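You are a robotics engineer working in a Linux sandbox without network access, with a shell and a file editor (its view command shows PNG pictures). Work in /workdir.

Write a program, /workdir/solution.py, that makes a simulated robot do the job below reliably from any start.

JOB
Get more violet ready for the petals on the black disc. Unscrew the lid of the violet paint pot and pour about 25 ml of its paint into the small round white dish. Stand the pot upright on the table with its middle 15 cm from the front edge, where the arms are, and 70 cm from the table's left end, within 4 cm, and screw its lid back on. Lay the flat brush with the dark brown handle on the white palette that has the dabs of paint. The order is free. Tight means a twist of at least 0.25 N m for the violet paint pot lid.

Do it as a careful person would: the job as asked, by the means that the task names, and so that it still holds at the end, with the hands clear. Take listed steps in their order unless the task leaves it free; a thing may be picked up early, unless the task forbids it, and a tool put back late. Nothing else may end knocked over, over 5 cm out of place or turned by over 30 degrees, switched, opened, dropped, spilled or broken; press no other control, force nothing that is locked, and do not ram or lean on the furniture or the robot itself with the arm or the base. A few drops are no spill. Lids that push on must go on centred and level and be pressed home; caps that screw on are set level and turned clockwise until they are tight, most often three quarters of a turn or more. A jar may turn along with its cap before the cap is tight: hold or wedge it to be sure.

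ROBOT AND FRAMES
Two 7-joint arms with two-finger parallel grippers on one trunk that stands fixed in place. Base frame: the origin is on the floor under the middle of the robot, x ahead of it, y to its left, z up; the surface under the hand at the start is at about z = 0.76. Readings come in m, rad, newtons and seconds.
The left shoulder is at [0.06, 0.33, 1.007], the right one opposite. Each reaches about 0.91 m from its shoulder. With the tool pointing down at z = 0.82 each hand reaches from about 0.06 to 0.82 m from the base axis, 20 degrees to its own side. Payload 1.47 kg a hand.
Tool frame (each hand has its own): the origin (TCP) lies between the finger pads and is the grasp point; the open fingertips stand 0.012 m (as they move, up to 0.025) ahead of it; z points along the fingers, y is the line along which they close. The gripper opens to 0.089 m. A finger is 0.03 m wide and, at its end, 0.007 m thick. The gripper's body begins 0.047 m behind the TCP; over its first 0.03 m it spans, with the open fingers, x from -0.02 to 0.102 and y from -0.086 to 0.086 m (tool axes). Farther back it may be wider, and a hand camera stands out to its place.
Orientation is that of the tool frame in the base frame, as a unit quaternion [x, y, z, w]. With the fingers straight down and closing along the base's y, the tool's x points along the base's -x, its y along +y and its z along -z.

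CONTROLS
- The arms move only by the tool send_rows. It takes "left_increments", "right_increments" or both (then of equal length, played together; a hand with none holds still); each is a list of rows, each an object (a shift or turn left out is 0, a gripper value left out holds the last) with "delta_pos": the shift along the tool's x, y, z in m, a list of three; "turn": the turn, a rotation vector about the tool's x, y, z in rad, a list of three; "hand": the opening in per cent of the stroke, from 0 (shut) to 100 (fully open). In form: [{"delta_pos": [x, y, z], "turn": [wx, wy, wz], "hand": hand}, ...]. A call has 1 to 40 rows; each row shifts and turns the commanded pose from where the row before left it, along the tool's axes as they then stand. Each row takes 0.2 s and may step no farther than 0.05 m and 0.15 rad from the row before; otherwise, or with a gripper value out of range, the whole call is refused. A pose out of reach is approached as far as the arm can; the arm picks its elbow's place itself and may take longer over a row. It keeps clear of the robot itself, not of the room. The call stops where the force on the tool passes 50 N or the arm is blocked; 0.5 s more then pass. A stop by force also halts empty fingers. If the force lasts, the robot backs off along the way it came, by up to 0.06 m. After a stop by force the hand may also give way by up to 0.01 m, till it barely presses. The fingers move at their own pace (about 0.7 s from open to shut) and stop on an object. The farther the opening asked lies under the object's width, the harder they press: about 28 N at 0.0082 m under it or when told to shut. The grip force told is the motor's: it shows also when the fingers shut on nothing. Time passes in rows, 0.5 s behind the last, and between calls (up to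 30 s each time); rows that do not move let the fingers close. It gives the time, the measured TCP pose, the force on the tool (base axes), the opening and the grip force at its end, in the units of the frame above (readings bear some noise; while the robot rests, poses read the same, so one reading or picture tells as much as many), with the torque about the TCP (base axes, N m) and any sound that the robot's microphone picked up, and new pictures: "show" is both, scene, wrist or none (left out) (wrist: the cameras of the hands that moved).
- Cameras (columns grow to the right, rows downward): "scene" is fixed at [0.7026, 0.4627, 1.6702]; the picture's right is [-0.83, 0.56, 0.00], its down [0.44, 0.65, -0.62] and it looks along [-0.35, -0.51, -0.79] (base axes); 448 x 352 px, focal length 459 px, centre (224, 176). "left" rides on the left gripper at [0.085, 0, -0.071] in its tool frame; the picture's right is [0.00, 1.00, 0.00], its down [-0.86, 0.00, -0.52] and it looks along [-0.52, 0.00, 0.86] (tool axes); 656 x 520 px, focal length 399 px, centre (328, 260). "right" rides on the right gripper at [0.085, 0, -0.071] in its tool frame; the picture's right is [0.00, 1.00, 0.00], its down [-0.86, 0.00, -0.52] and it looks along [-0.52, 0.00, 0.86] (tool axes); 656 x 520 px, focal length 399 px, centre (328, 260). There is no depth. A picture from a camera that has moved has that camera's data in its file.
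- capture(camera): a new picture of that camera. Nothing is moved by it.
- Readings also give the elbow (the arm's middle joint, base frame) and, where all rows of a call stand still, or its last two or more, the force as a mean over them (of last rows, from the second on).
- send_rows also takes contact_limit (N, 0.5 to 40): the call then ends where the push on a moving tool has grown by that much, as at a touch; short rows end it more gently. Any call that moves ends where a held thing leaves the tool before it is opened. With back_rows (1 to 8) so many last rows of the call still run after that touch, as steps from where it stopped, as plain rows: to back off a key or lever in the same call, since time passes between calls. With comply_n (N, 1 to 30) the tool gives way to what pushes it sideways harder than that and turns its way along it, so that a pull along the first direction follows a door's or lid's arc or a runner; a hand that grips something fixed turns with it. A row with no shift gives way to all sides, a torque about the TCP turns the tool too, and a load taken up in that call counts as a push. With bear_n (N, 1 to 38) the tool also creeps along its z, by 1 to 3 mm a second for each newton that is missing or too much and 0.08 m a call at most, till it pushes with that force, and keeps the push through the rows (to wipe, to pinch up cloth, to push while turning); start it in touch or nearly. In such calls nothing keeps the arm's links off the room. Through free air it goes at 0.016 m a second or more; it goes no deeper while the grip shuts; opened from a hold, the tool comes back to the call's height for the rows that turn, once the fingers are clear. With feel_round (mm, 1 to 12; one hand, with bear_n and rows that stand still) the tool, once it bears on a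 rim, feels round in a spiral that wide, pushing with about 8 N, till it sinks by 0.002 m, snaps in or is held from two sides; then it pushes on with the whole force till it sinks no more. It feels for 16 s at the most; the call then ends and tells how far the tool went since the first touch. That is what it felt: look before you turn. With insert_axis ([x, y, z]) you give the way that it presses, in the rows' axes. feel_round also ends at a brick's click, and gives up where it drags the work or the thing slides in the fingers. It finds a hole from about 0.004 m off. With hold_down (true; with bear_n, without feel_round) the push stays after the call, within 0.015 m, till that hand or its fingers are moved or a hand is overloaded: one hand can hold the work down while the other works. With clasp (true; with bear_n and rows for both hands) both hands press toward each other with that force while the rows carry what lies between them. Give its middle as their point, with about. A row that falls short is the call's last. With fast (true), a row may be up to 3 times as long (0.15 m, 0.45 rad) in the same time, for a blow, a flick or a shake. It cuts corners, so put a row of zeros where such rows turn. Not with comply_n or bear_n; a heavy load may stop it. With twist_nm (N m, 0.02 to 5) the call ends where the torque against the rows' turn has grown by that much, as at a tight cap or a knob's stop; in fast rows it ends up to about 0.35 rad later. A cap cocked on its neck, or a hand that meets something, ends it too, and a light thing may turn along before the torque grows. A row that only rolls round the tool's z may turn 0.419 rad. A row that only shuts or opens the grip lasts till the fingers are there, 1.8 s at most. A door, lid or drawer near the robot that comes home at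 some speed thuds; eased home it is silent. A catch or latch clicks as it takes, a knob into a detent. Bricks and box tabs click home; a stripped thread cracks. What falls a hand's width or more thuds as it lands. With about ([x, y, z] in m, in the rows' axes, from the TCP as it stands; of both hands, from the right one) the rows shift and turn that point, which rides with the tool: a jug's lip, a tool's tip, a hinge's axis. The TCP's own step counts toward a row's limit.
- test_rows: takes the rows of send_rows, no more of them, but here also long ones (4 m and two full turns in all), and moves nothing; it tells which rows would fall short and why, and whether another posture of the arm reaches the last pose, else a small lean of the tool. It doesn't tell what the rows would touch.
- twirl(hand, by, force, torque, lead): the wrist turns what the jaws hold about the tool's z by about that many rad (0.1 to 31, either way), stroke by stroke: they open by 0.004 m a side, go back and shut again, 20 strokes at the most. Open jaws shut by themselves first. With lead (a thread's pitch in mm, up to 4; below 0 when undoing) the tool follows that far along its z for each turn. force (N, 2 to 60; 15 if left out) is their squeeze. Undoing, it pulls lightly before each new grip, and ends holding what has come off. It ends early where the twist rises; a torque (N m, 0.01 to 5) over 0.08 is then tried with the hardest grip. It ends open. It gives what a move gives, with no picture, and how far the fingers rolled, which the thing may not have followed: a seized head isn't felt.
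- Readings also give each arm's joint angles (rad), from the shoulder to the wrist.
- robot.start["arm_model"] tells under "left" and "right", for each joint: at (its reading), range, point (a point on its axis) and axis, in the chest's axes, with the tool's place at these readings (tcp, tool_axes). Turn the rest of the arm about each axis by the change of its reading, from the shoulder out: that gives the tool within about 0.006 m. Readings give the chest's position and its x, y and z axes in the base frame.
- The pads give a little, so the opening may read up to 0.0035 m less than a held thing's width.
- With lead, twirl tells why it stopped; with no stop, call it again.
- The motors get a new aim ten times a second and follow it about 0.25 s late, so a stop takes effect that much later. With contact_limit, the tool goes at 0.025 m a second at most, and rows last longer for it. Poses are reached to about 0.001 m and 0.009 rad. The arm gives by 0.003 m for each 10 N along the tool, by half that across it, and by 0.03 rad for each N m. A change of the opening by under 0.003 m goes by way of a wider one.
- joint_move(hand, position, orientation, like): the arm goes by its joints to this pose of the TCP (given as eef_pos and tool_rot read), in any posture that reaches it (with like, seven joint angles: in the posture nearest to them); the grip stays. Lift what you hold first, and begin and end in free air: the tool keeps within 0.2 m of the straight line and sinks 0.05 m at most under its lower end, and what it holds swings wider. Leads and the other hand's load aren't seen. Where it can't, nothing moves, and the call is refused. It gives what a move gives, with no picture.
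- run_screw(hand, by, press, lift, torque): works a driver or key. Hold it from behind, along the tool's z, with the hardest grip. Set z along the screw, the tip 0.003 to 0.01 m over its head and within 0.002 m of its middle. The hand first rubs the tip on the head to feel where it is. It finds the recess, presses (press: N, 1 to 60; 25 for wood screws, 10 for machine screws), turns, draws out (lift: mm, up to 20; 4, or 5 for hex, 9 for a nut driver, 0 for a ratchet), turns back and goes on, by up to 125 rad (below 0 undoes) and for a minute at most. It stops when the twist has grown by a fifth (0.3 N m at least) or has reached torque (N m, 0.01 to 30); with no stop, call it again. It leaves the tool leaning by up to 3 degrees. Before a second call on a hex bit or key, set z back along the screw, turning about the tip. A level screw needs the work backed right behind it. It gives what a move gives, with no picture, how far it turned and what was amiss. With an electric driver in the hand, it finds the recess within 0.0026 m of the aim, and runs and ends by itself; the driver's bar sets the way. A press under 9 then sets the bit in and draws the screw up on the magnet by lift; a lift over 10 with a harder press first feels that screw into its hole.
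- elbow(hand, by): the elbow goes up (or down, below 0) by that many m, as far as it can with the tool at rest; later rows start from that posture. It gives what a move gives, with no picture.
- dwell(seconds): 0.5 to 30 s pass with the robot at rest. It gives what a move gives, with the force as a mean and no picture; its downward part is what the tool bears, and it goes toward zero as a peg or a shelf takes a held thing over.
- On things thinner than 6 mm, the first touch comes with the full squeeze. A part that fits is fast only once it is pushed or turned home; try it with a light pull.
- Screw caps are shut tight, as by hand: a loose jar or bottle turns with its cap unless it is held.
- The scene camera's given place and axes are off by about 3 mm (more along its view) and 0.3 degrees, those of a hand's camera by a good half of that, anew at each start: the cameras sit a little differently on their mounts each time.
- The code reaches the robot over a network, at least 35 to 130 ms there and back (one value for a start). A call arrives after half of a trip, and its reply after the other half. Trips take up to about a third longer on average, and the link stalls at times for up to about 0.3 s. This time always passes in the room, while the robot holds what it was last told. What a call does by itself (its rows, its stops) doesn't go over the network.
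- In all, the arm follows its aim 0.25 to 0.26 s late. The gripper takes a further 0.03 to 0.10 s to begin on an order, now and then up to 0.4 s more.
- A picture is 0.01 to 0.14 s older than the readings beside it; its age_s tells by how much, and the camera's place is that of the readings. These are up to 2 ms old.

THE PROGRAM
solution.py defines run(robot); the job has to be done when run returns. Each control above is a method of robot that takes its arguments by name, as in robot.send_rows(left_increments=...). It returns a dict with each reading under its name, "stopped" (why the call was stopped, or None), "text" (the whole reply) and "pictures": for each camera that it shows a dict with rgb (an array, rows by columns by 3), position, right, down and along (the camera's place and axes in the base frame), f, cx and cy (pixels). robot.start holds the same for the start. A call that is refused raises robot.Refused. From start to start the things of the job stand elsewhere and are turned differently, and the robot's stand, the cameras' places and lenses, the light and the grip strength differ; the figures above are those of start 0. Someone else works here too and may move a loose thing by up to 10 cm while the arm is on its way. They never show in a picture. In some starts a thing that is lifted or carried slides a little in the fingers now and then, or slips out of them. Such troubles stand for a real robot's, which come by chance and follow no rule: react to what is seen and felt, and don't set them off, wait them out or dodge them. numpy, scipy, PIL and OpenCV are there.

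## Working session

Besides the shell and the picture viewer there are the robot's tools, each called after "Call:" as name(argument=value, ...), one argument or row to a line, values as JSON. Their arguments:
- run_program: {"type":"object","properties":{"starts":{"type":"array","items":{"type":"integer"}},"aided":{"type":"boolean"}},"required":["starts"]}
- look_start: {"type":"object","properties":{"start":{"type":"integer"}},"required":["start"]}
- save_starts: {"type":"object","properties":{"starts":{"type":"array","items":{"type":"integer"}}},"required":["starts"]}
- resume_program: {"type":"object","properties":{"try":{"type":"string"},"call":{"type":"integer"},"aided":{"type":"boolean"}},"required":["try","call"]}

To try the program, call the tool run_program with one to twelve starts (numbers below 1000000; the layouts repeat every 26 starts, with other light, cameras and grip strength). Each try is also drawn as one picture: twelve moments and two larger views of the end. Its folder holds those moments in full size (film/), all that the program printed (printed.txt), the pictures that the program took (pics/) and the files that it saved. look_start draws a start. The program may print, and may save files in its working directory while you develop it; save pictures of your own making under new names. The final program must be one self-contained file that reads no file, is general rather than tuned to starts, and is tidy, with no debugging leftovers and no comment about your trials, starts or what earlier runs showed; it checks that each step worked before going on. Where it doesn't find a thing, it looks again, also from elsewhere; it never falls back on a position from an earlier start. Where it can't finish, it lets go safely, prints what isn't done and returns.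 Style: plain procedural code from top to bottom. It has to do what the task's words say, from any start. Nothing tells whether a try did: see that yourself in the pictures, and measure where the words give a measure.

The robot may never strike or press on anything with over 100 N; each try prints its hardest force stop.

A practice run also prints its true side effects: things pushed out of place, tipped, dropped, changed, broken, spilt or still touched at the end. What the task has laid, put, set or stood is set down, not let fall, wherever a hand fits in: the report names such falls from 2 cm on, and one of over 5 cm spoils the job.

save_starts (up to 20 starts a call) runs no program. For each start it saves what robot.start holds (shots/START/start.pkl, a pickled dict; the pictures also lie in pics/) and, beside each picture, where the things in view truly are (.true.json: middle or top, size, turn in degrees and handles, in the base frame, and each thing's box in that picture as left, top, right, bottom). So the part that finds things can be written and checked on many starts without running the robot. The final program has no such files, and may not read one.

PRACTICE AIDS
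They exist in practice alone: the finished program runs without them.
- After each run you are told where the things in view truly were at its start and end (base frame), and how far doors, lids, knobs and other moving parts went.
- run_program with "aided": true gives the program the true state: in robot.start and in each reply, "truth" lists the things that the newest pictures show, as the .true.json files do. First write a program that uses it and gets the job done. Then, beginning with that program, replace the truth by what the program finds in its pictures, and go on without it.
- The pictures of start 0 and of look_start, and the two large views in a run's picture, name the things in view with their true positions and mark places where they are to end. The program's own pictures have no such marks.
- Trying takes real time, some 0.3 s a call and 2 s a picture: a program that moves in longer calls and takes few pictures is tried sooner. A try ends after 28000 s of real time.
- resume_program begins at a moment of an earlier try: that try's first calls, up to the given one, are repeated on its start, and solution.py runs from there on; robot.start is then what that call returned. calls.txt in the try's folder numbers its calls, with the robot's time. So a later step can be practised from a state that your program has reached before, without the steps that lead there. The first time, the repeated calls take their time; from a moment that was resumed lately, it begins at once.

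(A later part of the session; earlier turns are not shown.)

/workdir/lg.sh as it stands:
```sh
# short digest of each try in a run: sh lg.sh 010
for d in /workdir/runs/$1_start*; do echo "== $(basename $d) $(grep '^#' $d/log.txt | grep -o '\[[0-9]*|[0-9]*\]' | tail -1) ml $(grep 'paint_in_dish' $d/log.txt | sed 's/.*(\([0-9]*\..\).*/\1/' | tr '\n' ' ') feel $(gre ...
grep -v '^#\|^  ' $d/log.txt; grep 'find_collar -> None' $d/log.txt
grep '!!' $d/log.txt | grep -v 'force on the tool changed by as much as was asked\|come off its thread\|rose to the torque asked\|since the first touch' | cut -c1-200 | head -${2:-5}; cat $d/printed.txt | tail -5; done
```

Call:
run_program(
  starts=[127,128,129,130,132,133,134,135,136,137,146,157],
)

```text
start 127: the program ran to its end; ended at 308 s after 114 calls; force stops 0; side effects: none; picture: runs/040_start127/film.png
truly, at the start (base frame, m): violet paint pot middle [0.47, 0.15, 0.795], turned -90.0 degrees; mixing dish middle [0.394, -0.226, 0.774], turned -139.0 degrees; craft table top [0.638, -0.05, 0.76], turned -90.0 degrees; brown flat brush middle [0.74, -0.092, 0.765], turned 121.0 degrees; paint palette middle [0.644, -0.247, 0.765], turned -89.0 degrees; violet paint pot lid middle [0.47, 0.15, 0.827], turned -90.0 degrees; turntable plate middle [0.65, 0.28, 0.801], turned to -0.0 degrees (shut 0.0, open 360.0); painting turntable middle [0.65, 0.28, 0.776], turned -90.0 degrees; yellow wide brush middle [0.61, 0.409, 0.765], turned 3.0 degrees
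truly, at the end (base frame, m): violet paint pot middle [0.384, 0.05, 0.795], turned -99.0 degrees; mixing dish middle [0.394, -0.226, 0.774], turned -139.0 degrees; craft table top [0.638, -0.05, 0.76], turned -90.0 degrees; brown flat brush middle [0.637, -0.266, 0.766], turned 2.0 degrees; paint palette middle [0.644, -0.247, 0.765], turned -89.0 degrees; brown flat brush bristles middle [0.723, -0.262, 0.767], turned to 0.2 degrees (shut 0.0, open 65.0); rinse jar middle [0.72, -0.415, 0.805], turned -90.0 degrees; paint rag middle [0.587, -0.466, 0.761], its own corners [[0.506, -0.399, 0.761], [0.525, -0.546, 0.763], [0.667, -0.532, 0.767], [0.654, -0.386, 0.762]], 100% lying open; half-painted disc middle [0.698, -0.068, 0.761], turned 12.0 degrees; blue round brush middle [0.855, -0.169, 0.764], turned -87.0 degrees; blue paint pot lid middle [0.941, -0.19, 0.827], turned -100.0 degrees; yellow wide brush middle [0.61, 0.409, 0.765], turned 3.0 degrees; old silver disc middle [0.59, 0.53, 0.761], turned -78.0 degrees; black paint pot lid middle [0.965, -0.265, 0.827], turned -93.0 degrees; brush pot middle [0.88, -0.47, 0.807], turned -90.0 degrees
truly, parts that move: turntable plate turns from 0 (shut) to 360 (open) degrees: -0 at the start, -0 to -0 on the way, -0 at the end; brown flat brush bristles turns from 0 (shut) to 65 (open) degrees: 0.2 at the start, 0.2 to 0.2 on the way, 0.2 at the end; lamp head turns from -20 (shut) to 50 (open) degrees: 14 at the start, 14 to 14 on the way, 14 at the end; blue round brush bristles turns from 0 (shut) to 65 (open) degrees: 0.3 at the start, 0.3 to 0.3 on the way, 0.3 at the end; yellow wide brush bristles turns from 0 (shut) to 65 (open) degrees: 0.3 at the start, 0.3 to 0.3 on the way, 0.3 at the end

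start 128: the program ran to its end; ended at 317 s after 114 calls; force stops 0; side effects: none; picture: runs/040_start128/film.png
truly, at the start (base frame, m): violet paint pot middle [0.42, 0.2, 0.795], turned -90.0 degrees; mixing dish middle [0.232, -0.017, 0.774], turned 177.0 degrees; craft table top [0.588, 0.0, 0.76], turned -90.0 degrees; brown flat brush middle [0.69, -0.042, 0.765], turned 121.0 degrees; paint palette middle [0.424, -0.161, 0.765], turned 90.0 degrees; violet paint pot lid middle [0.42, 0.2, 0.827], turned -90.0 degrees; turntable plate middle [0.6, 0.33, 0.801], turned to -0.0 degrees (shut 0.0, open 360.0); painting turntable middle [0.6, 0.33, 0.776], turned -90.0 degrees; yellow wide brush middle [0.56, 0.459, 0.765], turned 3.0 degrees; half-painted disc middle [0.646, -0.019, 0.761], turned 12.0 degrees; brown flat brush bristles middle [0.645, 0.032, 0.766], turned to 0.2 degrees (shut 0.0, open 65.0); bouquet disc middle [0.69, 0.135, 0.761], turned -90.0 degrees
truly, at the end (base frame, m): violet paint pot middle [0.34, 0.099, 0.795], turned -112.0 degrees; mixing dish middle [0.232, -0.017, 0.774], turned 177.0 degrees; craft table top [0.588, 0.0, 0.76], turned -90.0 degrees; brown flat brush middle [0.425, -0.152, 0.766], turned 0.0 degrees; paint palette middle [0.424, -0.161, 0.765], turned 90.0 degrees; brown flat brush bristles middle [0.511, -0.153, 0.767], turned to 0.2 degrees (shut 0.0, open 65.0); yellow wide brush middle [0.56, 0.459, 0.765], turned 3.0 degrees; turntable plate middle [0.6, 0.33, 0.801], turned to -0.0 degrees (shut 0.0, open 360.0); violet paint pot lid middle [0.34, 0.099, 0.827], turned -55.0 degrees; paint rag middle [0.537, -0.416, 0.761], its own corners [[0.456, -0.349, 0.761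], [0.475, -0.496, 0.763], [0.617, -0.482, 0.767], [0.604, -0.336, 0.762]], 100% lying open; old silver disc middle [0.54, 0.58, 0.761], turned -78.0 degrees; rinse jar middle [0.67, -0.365, 0.805], turned -90.0 degrees; painting turntable middle [0.6, 0.33, 0.776], turned -90.0 degrees
truly, parts that move: turntable plate turns from 0 (shut) to 360 (open) degrees: -0 at the start, -0 to -0 on the way, -0 at the end; brown flat brush bristles turns from 0 (shut) to 65 (open) degrees: 0.2 at the start, 0.2 to 0.2 on the way, 0.2 at the end; blue round brush bristles turns from 0 (shut) to 65 (open) degrees: 0.3 at the start, 0.3 to 0.3 on the way, 0.3 at the end

start 129: the program ran to its end; ended at 316 s after 114 calls; force stops 0; side effects: none; picture: runs/040_start129/film.png
truly, at the start (base frame, m): violet paint pot middle [0.42, 0.25, 0.795], turned -90.0 degrees; mixing dish middle [0.56, 0.202, 0.774], turned 4.0 degrees; craft table top [0.588, 0.05, 0.76], turned -90.0 degrees; brown flat brush middle [0.69, 0.008, 0.765], turned 121.0 degrees; paint palette middle [0.594, -0.147, 0.765], turned -89.0 degrees; violet paint pot lid middle [0.42, 0.25, 0.827], turned -90.0 degrees; turntable plate middle [0.6, 0.38, 0.801], turned to -0.0 degrees (shut 0.0, open 360.0); half-painted disc middle [0.646, 0.031, 0.761], turned 12.0 degrees; painting turntable middle [0.6, 0.38, 0.776], turned -90.0 degrees; brown flat brush bristles middle [0.645, 0.082, 0.766], turned to 0.2 degrees (shut 0.0, open 65.0)
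truly, at the end (base frame, m): violet paint pot middle [0.34, 0.149, 0.795], turned -97.0 degrees; mixing dish middle [0.56, 0.202, 0.774], turned 4.0 degrees; craft table top [0.588, 0.05, 0.76], turned -90.0 degrees; brown flat brush middle [0.594, -0.159, 0.766], turned 2.0 degrees; paint palette middle [0.594, -0.147, 0.765], turned -89.0 degrees; rinse jar middle [0.67, -0.315, 0.805], turned -90.0 degrees; brown flat brush bristles middle [0.68, -0.156, 0.767], turned to 0.2 degrees (shut 0.0, open 65.0); paint rag middle [0.537, -0.366, 0.761], its own corners [[0.456, -0.299, 0.761], [0.475, -0.446, 0.763], [0.617, -0.432, 0.767], [0.604, -0.286, 0.762]], 100% lying open; violet paint pot lid middle [0.34, 0.149, 0.827], turned -32.0 degrees; turntable plate middle [0.6, 0.38, 0.801], turned to -0.0 degrees (shut 0.0, open 360.0); half-painted disc middle [0.648, 0.033, 0.761], turned 12.0 degrees; blue round brush bristles middle [0.809, -0.154, 0.764], turned to 0.3 degrees (shut 0.0, open 65.0); yellow wide brush middle [0.56, 0.509, 0.765], turned 3.0 degrees; blue round brush middle [0.805, -0.069, 0.764], turned -87.0 degrees; painting turntable middle [0.6, 0.38, 0.776], turned -90.0 degrees; blue paint pot lid middle [0.891, -0.09, 0.827], turned -100.0 degrees
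truly, parts that move: turntable plate turns from 0 (shut) to 360 (open) degrees: -0 at the start, -0 to -0 on the way, -0 at the end; brown flat brush bristles turns from 0 (shut) to 65 (open) degrees: 0.2 at the start, 0.2 to 0.2 on the way, 0.2 at the end; yellow wide brush bristles turns from 0 (shut) to 65 (open) degrees: 0.3 at the start, 0.3 to 0.3 on the way, 0.3 at the end; lamp head turns from -20 (shut) to 50 (open) degrees: 14 at the start, 14 to 14 on the way, 14 at the end; blue round brush bristles turns from 0 (shut) to 65 (open) degrees: 0.3 at the start, 0.3 to 0.3 on the way, 0.3 at the end; red liner brush bristles turns from 0 (shut) to 65 (open) degrees: 0.8 at the start, 0.8 to 0.8 on the way, 0.8 at the end

start 130: the program ran to its end; ended at 877 s after 310 calls; force stops 0; side effects: none; picture: runs/040_start130/film.png
truly, at the start (base frame, m): violet paint pot middle [0.42, 0.25, 0.795], turned -90.0 degrees; mixing dish middle [0.349, -0.11, 0.774], turned 146.0 degrees; craft table top [0.588, 0.05, 0.76], turned -90.0 degrees; brown flat brush middle [0.69, 0.008, 0.765], turned 121.0 degrees; paint palette middle [0.594, -0.147, 0.765], turned -89.0 degrees; violet paint pot lid middle [0.42, 0.25, 0.827], turned -90.0 degrees; turntable plate middle [0.6, 0.38, 0.801], turned to -0.0 degrees (shut 0.0, open 360.0); painting turntable middle [0.6, 0.38, 0.776], turned -90.0 degrees; brown flat brush bristles middle [0.645, 0.082, 0.766], turned to 0.2 degrees (shut 0.0, open 65.0); bouquet disc middle [0.69, 0.185, 0.761], turned -90.0 degrees; half-painted disc middle [0.646, 0.031, 0.761], turned 12.0 degrees
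truly, at the end (base frame, m): violet paint pot middle [0.426, 0.268, 0.795], turned -103.0 degrees; mixing dish middle [0.349, -0.11, 0.774], turned 146.0 degrees; craft table top [0.588, 0.05, 0.76], turned -90.0 degrees; brown flat brush middle [0.592, -0.16, 0.766], turned 0.0 degrees; paint palette middle [0.594, -0.147, 0.765], turned -89.0 degrees; rinse jar middle [0.67, -0.315, 0.805], turned -90.0 degrees; brown flat brush bristles middle [0.678, -0.16, 0.767], turned to 0.2 degrees (shut 0.0, open 65.0); paint rag middle [0.537, -0.366, 0.761], its own corners [[0.456, -0.299, 0.761], [0.475, -0.446, 0.763], [0.617, -0.432, 0.767], [0.604, -0.286, 0.762]], 100% lying open; turntable plate middle [0.6, 0.38, 0.801], turned to -0.0 degrees (shut 0.0, open 360.0); half-painted disc middle [0.648, 0.032, 0.761], turned 12.0 degrees; blue round brush bristles middle [0.809, -0.154, 0.764], turned to 0.3 degrees (shut 0.0, open 65.0); yellow wide brush middle [0.56, 0.509, 0.765], turned 3.0 degrees; violet paint pot lid middle [0.417, 0.189, 0.766], turned 67.0 degrees; blue round brush middle [0.805, -0.069, 0.764], turned -87.0 degrees; painting turntable middle [0.6, 0.38, 0.776], turned -90.0 degrees; blue paint pot lid middle [0.891, -0.09, 0.827], turned -100.0 degrees
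truly, parts that move: turntable plate turns from 0 (shut) to 360 (open) degrees: -0 at the start, -0 to -0 on the way, -0 at the end; brown flat brush bristles turns from 0 (shut) to 65 (open) degrees: 0.2 at the start, 0.2 to 0.2 on the way, 0.2 at the end; yellow wide brush bristles turns from 0 (shut) to 65 (open) degrees: 0.3 at the start, 0.3 to 0.3 on the way, 0.3 at the end; lamp head turns from -20 (shut) to 50 (open) degrees: 14 at the start, 14 to 14 on the way, 14 at the end; blue round brush bristles turns from 0 (shut) to 65 (open) degrees: 0.3 at the start, 0.3 to 0.3 on the way, 0.3 at the end

start 132: the program ran to its end; ended at 340 s after 130 calls; force stops 0; side effects: none; picture: runs/040_start132/film.png
truly, at the start (base frame, m): violet paint pot middle [0.47, 0.15, 0.795], turned -90.0 degrees; mixing dish middle [0.366, -0.247, 0.774], turned 70.0 degrees; craft table top [0.638, -0.05, 0.76], turned -90.0 degrees; brown flat brush middle [0.74, -0.092, 0.765], turned 121.0 degrees; paint palette middle [0.644, -0.247, 0.765], turned -89.0 degrees; violet paint pot lid middle [0.47, 0.15, 0.827], turned -90.0 degrees; turntable plate middle [0.65, 0.28, 0.801], turned to -0.0 degrees (shut 0.0, open 360.0)
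truly, at the end (base frame, m): violet paint pot middle [0.392, 0.047, 0.795], turned -98.0 degrees; mixing dish middle [0.366, -0.247, 0.774], turned 70.0 degrees; craft table top [0.638, -0.05, 0.76], turned -90.0 degrees; brown flat brush middle [0.644, -0.265, 0.766], turned 0.0 degrees; paint palette middle [0.644, -0.247, 0.765], turned -89.0 degrees; rinse jar middle [0.72, -0.415, 0.805], turned -90.0 degrees; brown flat brush bristles middle [0.73, -0.265, 0.767], turned to 0.2 degrees (shut 0.0, open 65.0); paint rag middle [0.587, -0.466, 0.761], its own corners [[0.506, -0.399, 0.761], [0.525, -0.546, 0.763], [0.667, -0.532, 0.767], [0.654, -0.386, 0.762]], 100% lying open; half-painted disc middle [0.699, -0.068, 0.761], turned 12.0 degrees; blue round brush middle [0.855, -0.169, 0.764], turned -87.0 degrees; yellow wide brush middle [0.61, 0.409, 0.765], turned 3.0 degrees; old silver disc middle [0.59, 0.53, 0.761], turned -78.0 degrees; blue paint pot lid middle [0.941, -0.19, 0.827], turned -100.0 degrees; brush pot middle [0.88, -0.47, 0.807], turned -90.0 degrees; black paint pot lid middle [0.965, -0.265, 0.827], turned -93.0 degrees
truly, parts that move: turntable plate turns from 0 (shut) to 360 (open) degrees: -0 at the start, -0 to -0 on the way, -0 at the end; brown flat brush bristles turns from 0 (shut) to 65 (open) degrees: 0.2 at the start, 0.2 to 0.2 on the way, 0.2 at the end; blue round brush bristles turns from 0 (shut) to 65 (open) degrees: 0.3 at the start, 0.3 to 0.3 on the way, 0.3 at the end; yellow wide brush bristles turns from 0 (shut) to 65 (open) degrees: 0.3 at the start, 0.3 to 0.3 on the way, 0.3 at the end

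start 133: the program ran to its end; ended at 314 s after 114 calls; force stops 0; side effects: none; picture: runs/040_start133/film.png
truly, at the start (base frame, m): violet paint pot middle [0.42, 0.15, 0.795], turned -90.0 degrees; mixing dish middle [0.276, -0.138, 0.774], turned 134.0 degrees; craft table top [0.588, -0.05, 0.76], turned -90.0 degrees; brown flat brush middle [0.69, -0.092, 0.765], turned 121.0 degrees; paint palette middle [0.594, -0.247, 0.765], turned -89.0 degrees; violet paint pot lid middle [0.42, 0.15, 0.827], turned -90.0 degrees; turntable plate middle [0.6, 0.28, 0.801], turned to -0.0 degrees (shut 0.0, open 360.0); half-painted disc middle [0.646, -0.069, 0.761], turned 12.0 degrees; brown flat brush bristles middle [0.645, -0.018, 0.766], turned to 0.2 degrees (shut 0.0, open 65.0); painting turntable middle [0.6, 0.28, 0.776], turned -90.0 degrees
truly, at the end (base frame, m): violet paint pot middle [0.339, 0.049, 0.795], turned -99.0 degrees; mixing dish middle [0.276, -0.138, 0.774], turned 134.0 degrees; craft table top [0.588, -0.05, 0.76], turned -90.0 degrees; brown flat brush middle [0.583, -0.272, 0.766], turned 0.0 degrees; paint palette middle [0.594, -0.247, 0.765], turned -89.0 degrees; brown flat brush bristles middle [0.669, -0.272, 0.767], turned to 0.2 degrees (shut 0.0, open 65.0); rinse jar middle [0.67, -0.415, 0.805], turned -90.0 degrees; paint rag middle [0.537, -0.466, 0.761], its own corners [[0.456, -0.399, 0.761], [0.475, -0.546, 0.763], [0.617, -0.531, 0.767], [0.604, -0.386, 0.762]], 100% lying open; half-painted disc middle [0.648, -0.067, 0.761], turned 12.0 degrees; turntable plate middle [0.6, 0.28, 0.801], turned to -0.0 degrees (shut 0.0, open 360.0); blue round brush middle [0.805, -0.168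, 0.764], turned -87.0 degrees; blue paint pot lid middle [0.891, -0.19, 0.827], turned -100.0 degrees; brush pot middle [0.83, -0.47, 0.807], turned -90.0 degrees; black paint pot lid middle [0.915, -0.265, 0.827], turned -93.0 degrees
truly, parts that move: turntable plate turns from 0 (shut) to 360 (open) degrees: -0 at the start, -0 to -0 on the way, -0 at the end; brown flat brush bristles turns from 0 (shut) to 65 (open) degrees: 0.2 at the start, 0.2 to 0.2 on the way, 0.2 at the end; lamp head turns from -20 (shut) to 50 (open) degrees: 14 at the start, 14 to 14 on the way, 14 at the end; blue round brush bristles turns from 0 (shut) to 65 (open) degrees: 0.3 at the start, 0.3 to 0.3 on the way, 0.3 at the end; yellow wide brush bristles turns from 0 (shut) to 65 (open) degrees: 0.3 at the start, 0.3 to 0.3 on the way, 0.3 at the end

start 134: the program ran to its end; ended at 318 s after 115 calls; force stops 0; side effects: none; picture: runs/040_start134/film.png
truly, at the start (base frame, m): violet paint pot middle [0.42, 0.2, 0.795], turned -90.0 degrees; mixing dish middle [0.545, 0.154, 0.774], turned -24.0 degrees; craft table top [0.588, 0.0, 0.76], turned -90.0 degrees; brown flat brush middle [0.69, -0.042, 0.765], turned 121.0 degrees; paint palette middle [0.404, -0.15, 0.765], turned 132.0 degrees; violet paint pot lid middle [0.42, 0.2, 0.827], turned -90.0 degrees; turntable plate middle [0.6, 0.33, 0.801], turned to -0.0 degrees (shut 0.0, open 360.0); painting turntable middle [0.6, 0.33, 0.776], turned -90.0 degrees; yellow wide brush middle [0.56, 0.459, 0.765], turned 3.0 degrees; yellow wide brush bristles middle [0.653, 0.464, 0.766], turned to 0.3 degrees (shut 0.0, open 65.0); old silver disc middle [0.54, 0.58, 0.761], turned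 -78.0 degrees; bouquet disc middle [0.69, 0.135, 0.761], turned -90.0 degrees; half-painted disc middle [0.646, -0.019, 0.761], turned 12.0 degrees; stirring stick middle [0.77, 0.335, 0.761], turned -82.0 degrees; brown flat brush bristles middle [0.645, 0.032, 0.766], turned to 0.2 degrees (shut 0.0, open 65.0)
truly, at the end (base frame, m): violet paint pot middle [0.338, 0.098, 0.795], turned -105.0 degrees; mixing dish middle [0.545, 0.154, 0.774], turned -24.0 degrees; craft table top [0.588, 0.0, 0.76], turned -90.0 degrees; brown flat brush middle [0.375, -0.137, 0.766], turned 43.0 degrees; paint palette middle [0.405, -0.151, 0.765], turned 132.0 degrees; brown flat brush bristles middle [0.438, -0.079, 0.767], turned to 0.2 degrees (shut 0.0, open 65.0); violet paint pot lid middle [0.338, 0.098, 0.827], turned -19.0 degrees; yellow wide brush middle [0.56, 0.459, 0.765], turned 3.0 degrees; turntable plate middle [0.6, 0.33, 0.801], turned to -0.0 degrees (shut 0.0, open 360.0); paint rag middle [0.537, -0.416, 0.761], its own corners [[0.456, -0.349, 0.761], [0.475, -0.496, 0.763], [0.617, -0.482, 0.767], [0.604, -0.336, 0.762]], 100% lying open; rinse jar middle [0.67, -0.365, 0.805], turned -90.0 degrees
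truly, parts that move: turntable plate turns from 0 (shut) to 360 (open) degrees: -0 at the start, -0 to -0 on the way, -0 at the end; yellow wide brush bristles turns from 0 (shut) to 65 (open) degrees: 0.3 at the start, 0.3 to 0.3 on the way, 0.3 at the end; brown flat brush bristles turns from 0 (shut) to 65 (open) degrees: 0.2 at the start, 0.2 to 0.2 on the way, 0.2 at the end; blue round brush bristles turns from 0 (shut) to 65 (open) degrees: 0.3 at the start, 0.3 to 0.3 on the way, 0.3 at the end

start 135: the program ran to its end; ended at 311 s after 114 calls; force stops 0; side effects: none; picture: runs/040_start135/film.png
truly, at the start (base frame, m): violet paint pot middle [0.47, 0.2, 0.795], turned -90.0 degrees; mixing dish middle [0.283, 0.065, 0.774], turned -64.0 degrees; craft table top [0.638, 0.0, 0.76], turned -90.0 degrees; brown flat brush middle [0.74, -0.042, 0.765], turned 121.0 degrees; paint palette middle [0.644, -0.197, 0.765], turned -89.0 degrees; violet paint pot lid middle [0.47, 0.2, 0.827], turned -90.0 degrees; turntable plate middle [0.65, 0.33, 0.801], turned to -0.0 degrees (shut 0.0, open 360.0); painting turntable middle [0.65, 0.33, 0.776], turned -90.0 degrees; yellow wide brush middle [0.61, 0.459, 0.765], turned 3.0 degrees
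truly, at the end (base frame, m): violet paint pot middle [0.388, 0.098, 0.795], turned -104.0 degrees; mixing dish middle [0.283, 0.065, 0.774], turned -64.0 degrees; craft table top [0.638, 0.0, 0.76], turned -90.0 degrees; brown flat brush middle [0.64, -0.21, 0.766], turned 0.0 degrees; paint palette middle [0.645, -0.197, 0.765], turned -89.0 degrees; rinse jar middle [0.72, -0.365, 0.805], turned -90.0 degrees; brown flat brush bristles middle [0.726, -0.209, 0.767], turned to 0.2 degrees (shut 0.0, open 65.0); paint rag middle [0.587, -0.416, 0.761], its own corners [[0.506, -0.349, 0.761], [0.525, -0.496, 0.763], [0.667, -0.482, 0.767], [0.654, -0.336, 0.762]], 100% lying open; half-painted disc middle [0.697, -0.019, 0.761], turned 12.0 degrees; violet paint pot lid middle [0.388, 0.098, 0.827], turned -58.0 degrees; blue round brush middle [0.855, -0.119, 0.764], turned -87.0 degrees; brush pot middle [0.88, -0.42, 0.807], turned -90.0 degrees; turntable plate middle [0.65, 0.33, 0.801], turned to -0.0 degrees (shut 0.0, open 360.0)
truly, parts that move: turntable plate turns from 0 (shut) to 360 (open) degrees: -0 at the start, -0 to -0 on the way, -0 at the end; brown flat brush bristles turns from 0 (shut) to 65 (open) degrees: 0.2 at the start, 0.2 to 0.2 on the way, 0.2 at the end; blue round brush bristles turns from 0 (shut) to 65 (open) degrees: 0.3 at the start, 0.3 to 0.3 on the way, 0.3 at the end

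start 136: the program ran to its end; ended at 313 s after 114 calls; force stops 0; side effects: none; picture: runs/040_start136/film.png
truly, at the start (base frame, m): violet paint pot middle [0.42, 0.2, 0.795], turned -90.0 degrees; mixing dish middle [0.388, -0.199, 0.774], turned 173.0 degrees; craft table top [0.588, 0.0, 0.76], turned -90.0 degrees; brown flat brush middle [0.69, -0.042, 0.765], turned 121.0 degrees; paint palette middle [0.594, -0.197, 0.765], turned -89.0 degrees; violet paint pot lid middle [0.42, 0.2, 0.827], turned -90.0 degrees; turntable plate middle [0.6, 0.33, 0.801], turned to -0.0 degrees (shut 0.0, open 360.0); half-painted disc middle [0.646, -0.019, 0.761], turned 12.0 degrees; painting turntable middle [0.6, 0.33, 0.776], turned -90.0 degrees; brown flat brush bristles middle [0.645, 0.032, 0.766], turned to 0.2 degrees (shut 0.0, open 65.0); yellow wide brush middle [0.56, 0.459, 0.765], turned 3.0 degrees; rinse jar middle [0.67, -0.365, 0.805], turned -90.0 degrees; paint rag middle [0.537, -0.416, 0.761], its own corners [[0.456, -0.349, 0.761], [0.475, -0.496, 0.763], [0.617, -0.482, 0.767], [0.604, -0.336, 0.762]], 100% lying open
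truly, at the end (base frame, m): violet paint pot middle [0.341, 0.096, 0.795], turned -105.0 degrees; mixing dish middle [0.388, -0.199, 0.774], turned 173.0 degrees; craft table top [0.588, 0.0, 0.76], turned -90.0 degrees; brown flat brush middle [0.586, -0.209, 0.766], turned 0.0 degrees; paint palette middle [0.594, -0.197, 0.765], turned -89.0 degrees; rinse jar middle [0.67, -0.365, 0.805], turned -90.0 degrees; brown flat brush bristles middle [0.672, -0.209, 0.767], turned to 0.2 degrees (shut 0.0, open 65.0); paint rag middle [0.537, -0.416, 0.761], its own corners [[0.456, -0.349, 0.761], [0.475, -0.496, 0.763], [0.617, -0.482, 0.767], [0.604, -0.336, 0.762]], 100% lying open; half-painted disc middle [0.646, -0.019, 0.761], turned 12.0 degrees; yellow wide brush middle [0.56, 0.459, 0.765], turned 3.0 degrees; turntable plate middle [0.6, 0.33, 0.801], turned to -0.0 degrees (shut 0.0, open 360.0); blue round brush bristles middle [0.809, -0.204, 0.764], turned to 0.3 degrees (shut 0.0, open 65.0); blue round brush middle [0.805, -0.119, 0.764], turned -87.0 degrees; violet paint pot lid middle [0.341, 0.096, 0.827], turned -55.0 degrees; old silver disc middle [0.54, 0.58, 0.761], turned -78.0 degrees; painting turntable middle [0.6, 0.33, 0.776], turned -90.0 degrees
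truly, parts that move: turntable plate turns from 0 (shut) to 360 (open) degrees: -0 at the start, -0 to -0 on the way, -0 at the end; brown flat brush bristles turns from 0 (shut) to 65 (open) degrees: 0.2 at the start, 0.2 to 0.2 on the way, 0.2 at the end; lamp head turns from -20 (shut) to 50 (open) degrees: 14 at the start, 14 to 14 on the way, 14 at the end; blue round brush bristles turns from 0 (shut) to 65 (open) degrees: 0.3 at the start, 0.3 to 0.3 on the way, 0.3 at the end; yellow wide brush bristles turns from 0 (shut) to 65 (open) degrees: 0.3 at the start, 0.3 to 0.3 on the way, 0.3 at the end

start 137: the program ran to its end; ended at 346 s after 120 calls; force stops 0; side effects: none; picture: runs/040_start137/film.png
truly, at the start (base frame, m): violet paint pot middle [0.42, 0.25, 0.795], turned -90.0 degrees; mixing dish middle [0.311, 0.064, 0.774], turned -167.0 degrees; craft table top [0.588, 0.05, 0.76], turned -90.0 degrees; brown flat brush middle [0.69, 0.008, 0.765], turned 121.0 degrees; paint palette middle [0.38, -0.142, 0.765], turned -86.0 degrees; violet paint pot lid middle [0.42, 0.25, 0.827], turned -90.0 degrees; turntable plate middle [0.6, 0.38, 0.801], turned to -0.0 degrees (shut 0.0, open 360.0); half-painted disc middle [0.646, 0.031, 0.761], turned 12.0 degrees; brown flat brush bristles middle [0.645, 0.082, 0.766], turned to 0.2 degrees (shut 0.0, open 65.0); painting turntable middle [0.6, 0.38, 0.776], turned -90.0 degrees; rinse jar middle [0.67, -0.315, 0.805], turned -90.0 degrees
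truly, at the end (base frame, m): violet paint pot middle [0.341, 0.147, 0.795], turned -99.0 degrees; mixing dish middle [0.311, 0.064, 0.774], turned -167.0 degrees; craft table top [0.588, 0.05, 0.76], turned -90.0 degrees; brown flat brush middle [0.382, -0.16, 0.766], turned 5.0 degrees; paint palette middle [0.38, -0.142, 0.765], turned -86.0 degrees; brown flat brush bristles middle [0.468, -0.153, 0.767], turned to 0.2 degrees (shut 0.0, open 65.0); violet paint pot lid middle [0.341, 0.147, 0.827], turned -36.0 degrees; turntable plate middle [0.6, 0.38, 0.801], turned to -0.0 degrees (shut 0.0, open 360.0); paint rag middle [0.537, -0.366, 0.761], its own corners [[0.456, -0.299, 0.761], [0.475, -0.446, 0.763], [0.617, -0.432, 0.767], [0.604, -0.286, 0.762]], 100% lying open; painting turntable middle [0.6, 0.38, 0.776], turned -90.0 degrees; rinse jar middle [0.67, -0.315, 0.805], turned -90.0 degrees
truly, parts that move: turntable plate turns from 0 (shut) to 360 (open) degrees: -0 at the start, -0 to -0 on the way, -0 at the end; brown flat brush bristles turns from 0 (shut) to 65 (open) degrees: 0.2 at the start, 0.2 to 0.2 on the way, 0.2 at the end; yellow wide brush bristles turns from 0 (shut) to 65 (open) degrees: 0.3 at the start, 0.3 to 0.3 on the way, 0.3 at the end; blue round brush bristles turns from 0 (shut) to 65 (open) degrees: 0.3 at the start, 0.3 to 0.3 on the way, 0.3 at the end

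start 146: the program ran to its end; ended at 354 s after 127 calls; force stops 0; side effects: none; picture: runs/040_start146/film.png
truly, at the start (base frame, m): violet paint pot middle [0.42, 0.15, 0.795], turned -90.0 degrees; mixing dish middle [0.364, -0.279, 0.774], turned -177.0 degrees; craft table top [0.588, -0.05, 0.76], turned -90.0 degrees; brown flat brush middle [0.69, -0.092, 0.765], turned 121.0 degrees; paint palette middle [0.594, -0.247, 0.765], turned -89.0 degrees; violet paint pot lid middle [0.42, 0.15, 0.827], turned -90.0 degrees; half-painted disc middle [0.646, -0.069, 0.761], turned 12.0 degrees; brown flat brush bristles middle [0.645, -0.018, 0.766], turned to 0.2 degrees (shut 0.0, open 65.0); turntable plate middle [0.6, 0.28, 0.801], turned to -0.0 degrees (shut 0.0, open 360.0); paint rag middle [0.537, -0.466, 0.761], its own corners [[0.456, -0.399, 0.761], [0.475, -0.546, 0.763], [0.617, -0.532, 0.767], [0.604, -0.386, 0.762]], 100% lying open; rinse jar middle [0.67, -0.415, 0.805], turned -90.0 degrees; painting turntable middle [0.6, 0.28, 0.776], turned -90.0 degrees; bouquet disc middle [0.69, 0.085, 0.761], turned -90.0 degrees
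truly, at the end (base frame, m): violet paint pot middle [0.342, 0.052, 0.795], turned -106.0 degrees; mixing dish middle [0.364, -0.279, 0.774], turned -177.0 degrees; craft table top [0.588, -0.05, 0.76], turned -90.0 degrees; brown flat brush middle [0.593, -0.26, 0.766], turned 0.0 degrees; paint palette middle [0.594, -0.247, 0.765], turned -89.0 degrees; rinse jar middle [0.67, -0.415, 0.805], turned -90.0 degrees; brown flat brush bristles middle [0.679, -0.26, 0.767], turned to 0.2 degrees (shut 0.0, open 65.0); paint rag middle [0.537, -0.466, 0.761], its own corners [[0.456, -0.399, 0.761], [0.475, -0.546, 0.763], [0.617, -0.532, 0.767], [0.604, -0.386, 0.762]], 100% lying open; half-painted disc middle [0.648, -0.068, 0.761], turned 12.0 degrees; yellow wide brush middle [0.56, 0.409, 0.765], turned 3.0 degrees; old silver disc middle [0.54, 0.53, 0.761], turned -78.0 degrees; turntable plate middle [0.6, 0.28, 0.801], turned to -0.0 degrees (shut 0.0, open 360.0); blue round brush middle [0.805, -0.169, 0.764], turned -87.0 degrees; blue paint pot lid middle [0.891, -0.19, 0.827], turned -100.0 degrees; painting turntable middle [0.6, 0.28, 0.776], turned -90.0 degrees; brush pot middle [0.83, -0.47, 0.807], turned -90.0 degrees
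truly, parts that move: brown flat brush bristles turns from 0 (shut) to 65 (open) degrees: 0.2 at the start, 0.2 to 0.2 on the way, 0.2 at the end; turntable plate turns from 0 (shut) to 360 (open) degrees: -0 at the start, -0 to -0 on the way, -0 at the end; blue round brush bristles turns from 0 (shut) to 65 (open) degrees: 0.3 at the start, 0.3 to 0.3 on the way, 0.3 at the end; yellow wide brush bristles turns from 0 (shut) to 65 (open) degrees: 0.3 at the start, 0.3 to 0.3 on the way, 0.3 at the end

start 157: the program ran to its end; ended at 314 s after 114 calls; force stops 0; side effects: none; picture: runs/040_start157/film.png
truly, at the start (base frame, m): violet paint pot middle [0.42, 0.2, 0.795], turned -90.0 degrees; mixing dish middle [0.366, -0.1, 0.774], turned -100.0 degrees; craft table top [0.588, 0.0, 0.76], turned -90.0 degrees; brown flat brush middle [0.69, -0.042, 0.765], turned 121.0 degrees; paint palette middle [0.594, -0.197, 0.765], turned -89.0 degrees; violet paint pot lid middle [0.42, 0.2, 0.827], turned -90.0 degrees; turntable plate middle [0.6, 0.33, 0.801], turned to -0.0 degrees (shut 0.0, open 360.0); painting turntable middle [0.6, 0.33, 0.776], turned -90.0 degrees; half-painted disc middle [0.646, -0.019, 0.761], turned 12.0 degrees; brown flat brush bristles middle [0.645, 0.032, 0.766], turned to 0.2 degrees (shut 0.0, open 65.0); yellow wide brush middle [0.56, 0.459, 0.765], turned 3.0 degrees; bouquet disc middle [0.69, 0.135, 0.761], turned -90.0 degrees
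truly, at the end (base frame, m): violet paint pot middle [0.34, 0.098, 0.795], turned -102.0 degrees; mixing dish middle [0.366, -0.1, 0.774], turned -100.0 degrees; craft table top [0.588, 0.0, 0.76], turned -90.0 degrees; brown flat brush middle [0.592, -0.216, 0.766], turned 2.0 degrees; paint palette middle [0.594, -0.197, 0.765], turned -89.0 degrees; rinse jar middle [0.67, -0.365, 0.805], turned -90.0 degrees; brown flat brush bristles middle [0.678, -0.213, 0.767], turned to 0.2 degrees (shut 0.0, open 65.0); paint rag middle [0.537, -0.416, 0.761], its own corners [[0.456, -0.349, 0.761], [0.475, -0.496, 0.763], [0.617, -0.482, 0.767], [0.604, -0.336, 0.762]], 100% lying open; half-painted disc middle [0.647, -0.018, 0.761], turned 12.0 degrees; yellow wide brush middle [0.56, 0.459, 0.765], turned 3.0 degrees; turntable plate middle [0.6, 0.33, 0.801], turned to -0.0 degrees (shut 0.0, open 360.0); violet paint pot lid middle [0.34, 0.098, 0.827], turned -55.0 degrees; old silver disc middle [0.54, 0.58, 0.761], turned -78.0 degrees; blue round brush middle [0.805, -0.119, 0.764], turned -87.0 degrees; painting turntable middle [0.6, 0.33, 0.776], turned -90.0 degrees; blue paint pot lid middle [0.891, -0.14, 0.827], turned -100.0 degrees
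truly, parts that move: turntable plate turns from 0 (shut) to 360 (open) degrees: -0 at the start, -0 to -0 on the way, -0 at the end; brown flat brush bristles turns from 0 (shut) to 65 (open) degrees: 0.2 at the start, 0.2 to 0.2 on the way, 0.2 at the end; blue round brush bristles turns from 0 (shut) to 65 (open) degrees: 0.3 at the start, 0.3 to 0.3 on the way, 0.3 at the end
```

```bash
cd /workdir; sh lg.sh 040 3 2>&1 | cut -c1-260
```

```text
== 040_start127 [308|1401] ml 13.0 17.9 25.0  feel   (5.4280 off) (2.9670 tight) down 0.784 0.8374 
== 040_start128 [317|1583] ml 11.9 19.5 24.8  feel   (5.6030 off) (3.3680 tight) down 0.784 0.8381 
== 040_start129 [316|1362] ml 13.0 20.3 24.7  feel   (5.7770 off) (2.9320 tight) down 0.784 0.8388 
== 040_start130 [877|2834] ml 11.2 15.3 23.9  feel [0.0001, -0.0033, -0.0028] [0.0035, -0.0023, -0.0035] [-0.0032, -0.002, -0.0032] [-0.0025, -0.0046, -0.0047] [0.0023, -0.0078, -0.0021] [0.0017, -0.0038, -0.0008] [0.0015, -0.0029, 0.0053] [-0.002, -0.0023, 0.
Not done (shut pot): the lid would not come off
Not done (stand pot): the pot is not to be seen upright
  find_collar -> None
  find_collar -> None
  find_collar -> None
  find_collar -> None
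  find_collar -> None
  find_collar -> None
  find_collar -> None
  find_collar -> None
#135 [399|1895] start_thread<shut_pot L[0.427, 0.2373, 0.9504] az172 q4 2.40 q7 0.10 w0.0432 F3 !! stopped in row 7 (left hand): the torque grew by the amount asked; the commanded pose is now the meas
#141 [427|1959] start_thread<shut_pot L[0.4277, 0.237, 0.9494] az174 q4 2.40 q7 0.13 w0.0432 F2 !! stopped in row 7 (left hand): the torque grew by the amount asked; the commanded pose is now the meas
#164 [474|2052] start_thread<shut_pot L[0.4279, 0.239, 0.95] az145 q4 2.40 q7 -0.36 w0.0431 F2 !! stopped in row 9 (left hand): the torque grew by the amount asked; the commanded pose is now the measu
== 040_start132 [339|1488] ml 13.1 20.6 24.9  feel   (5.4280 off) (3.5080 tight) down 0.7838 0.8406 
#90 [234|1243] travel<present L[0.4698, 0.1486, 1.042] az180 q4 1.94 q7 0.44 w0.0 F0 !! heard: thud stopped in row 15 (left hand): the held thing left the tool; the commanded pose is now the measured 
== 040_start133 [314|1484] ml 13.3 20.8 24.9  feel   (5.4280 off) (4.0490 tight) down 0.7838 0.8406 
== 040_start134 [318|1411] ml 12.8 20.1 23.4  feel   (6.4750 off) (3.4030 tight) down 0.7839 0.8407 
#4 [5|9] survey L[0.4089, 0.69, 1.1026] az71 q4 1.26 q7 3.06 w0.0888 F0 !! left hand out of reach, approached as far as the arm can: row 5 (row 5: joint 1, 7 at its end (1 is at the sho
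== 040_start135 [311|1411] ml 13.5 21.5 24.9  feel   (5.6030 off) (2.9670 tight) down 0.7838 0.8406 
== 040_start136 [313|1464] ml 12.9 18.5 24.1  feel   (5.6030 off) (3.1590 tight) down 0.7838 0.8405 
== 040_start137 [346|1552] ml 13.1 19.6 25.7  feel [-0.0021, 0.0004, -0.005]   (5.7770 off) (2.9500 tight) down 0.7841 0.8392 
== 040_start146 [354|1610] ml 12.3 20.2 24.9  feel [-0.0017, 0.0004, -0.0046]   (5.4110 off) (3.1240 tight) down 0.784 0.8402 
#9 [26|59] travel<pick_brush R[0.6201, -0.0297, 1.0481] az-21 q4 0.42 q7 -2.37 w0.0249 F2 !! right hand out of reach, approached as far as the arm can: row 7 (row 7: the arm is stretched; short by 0.0
== 040_start157 [314|1410] ml 13.6 20.2 24.6  feel   (5.4980 off) (3.1240 tight) down 0.784 0.8381 
```

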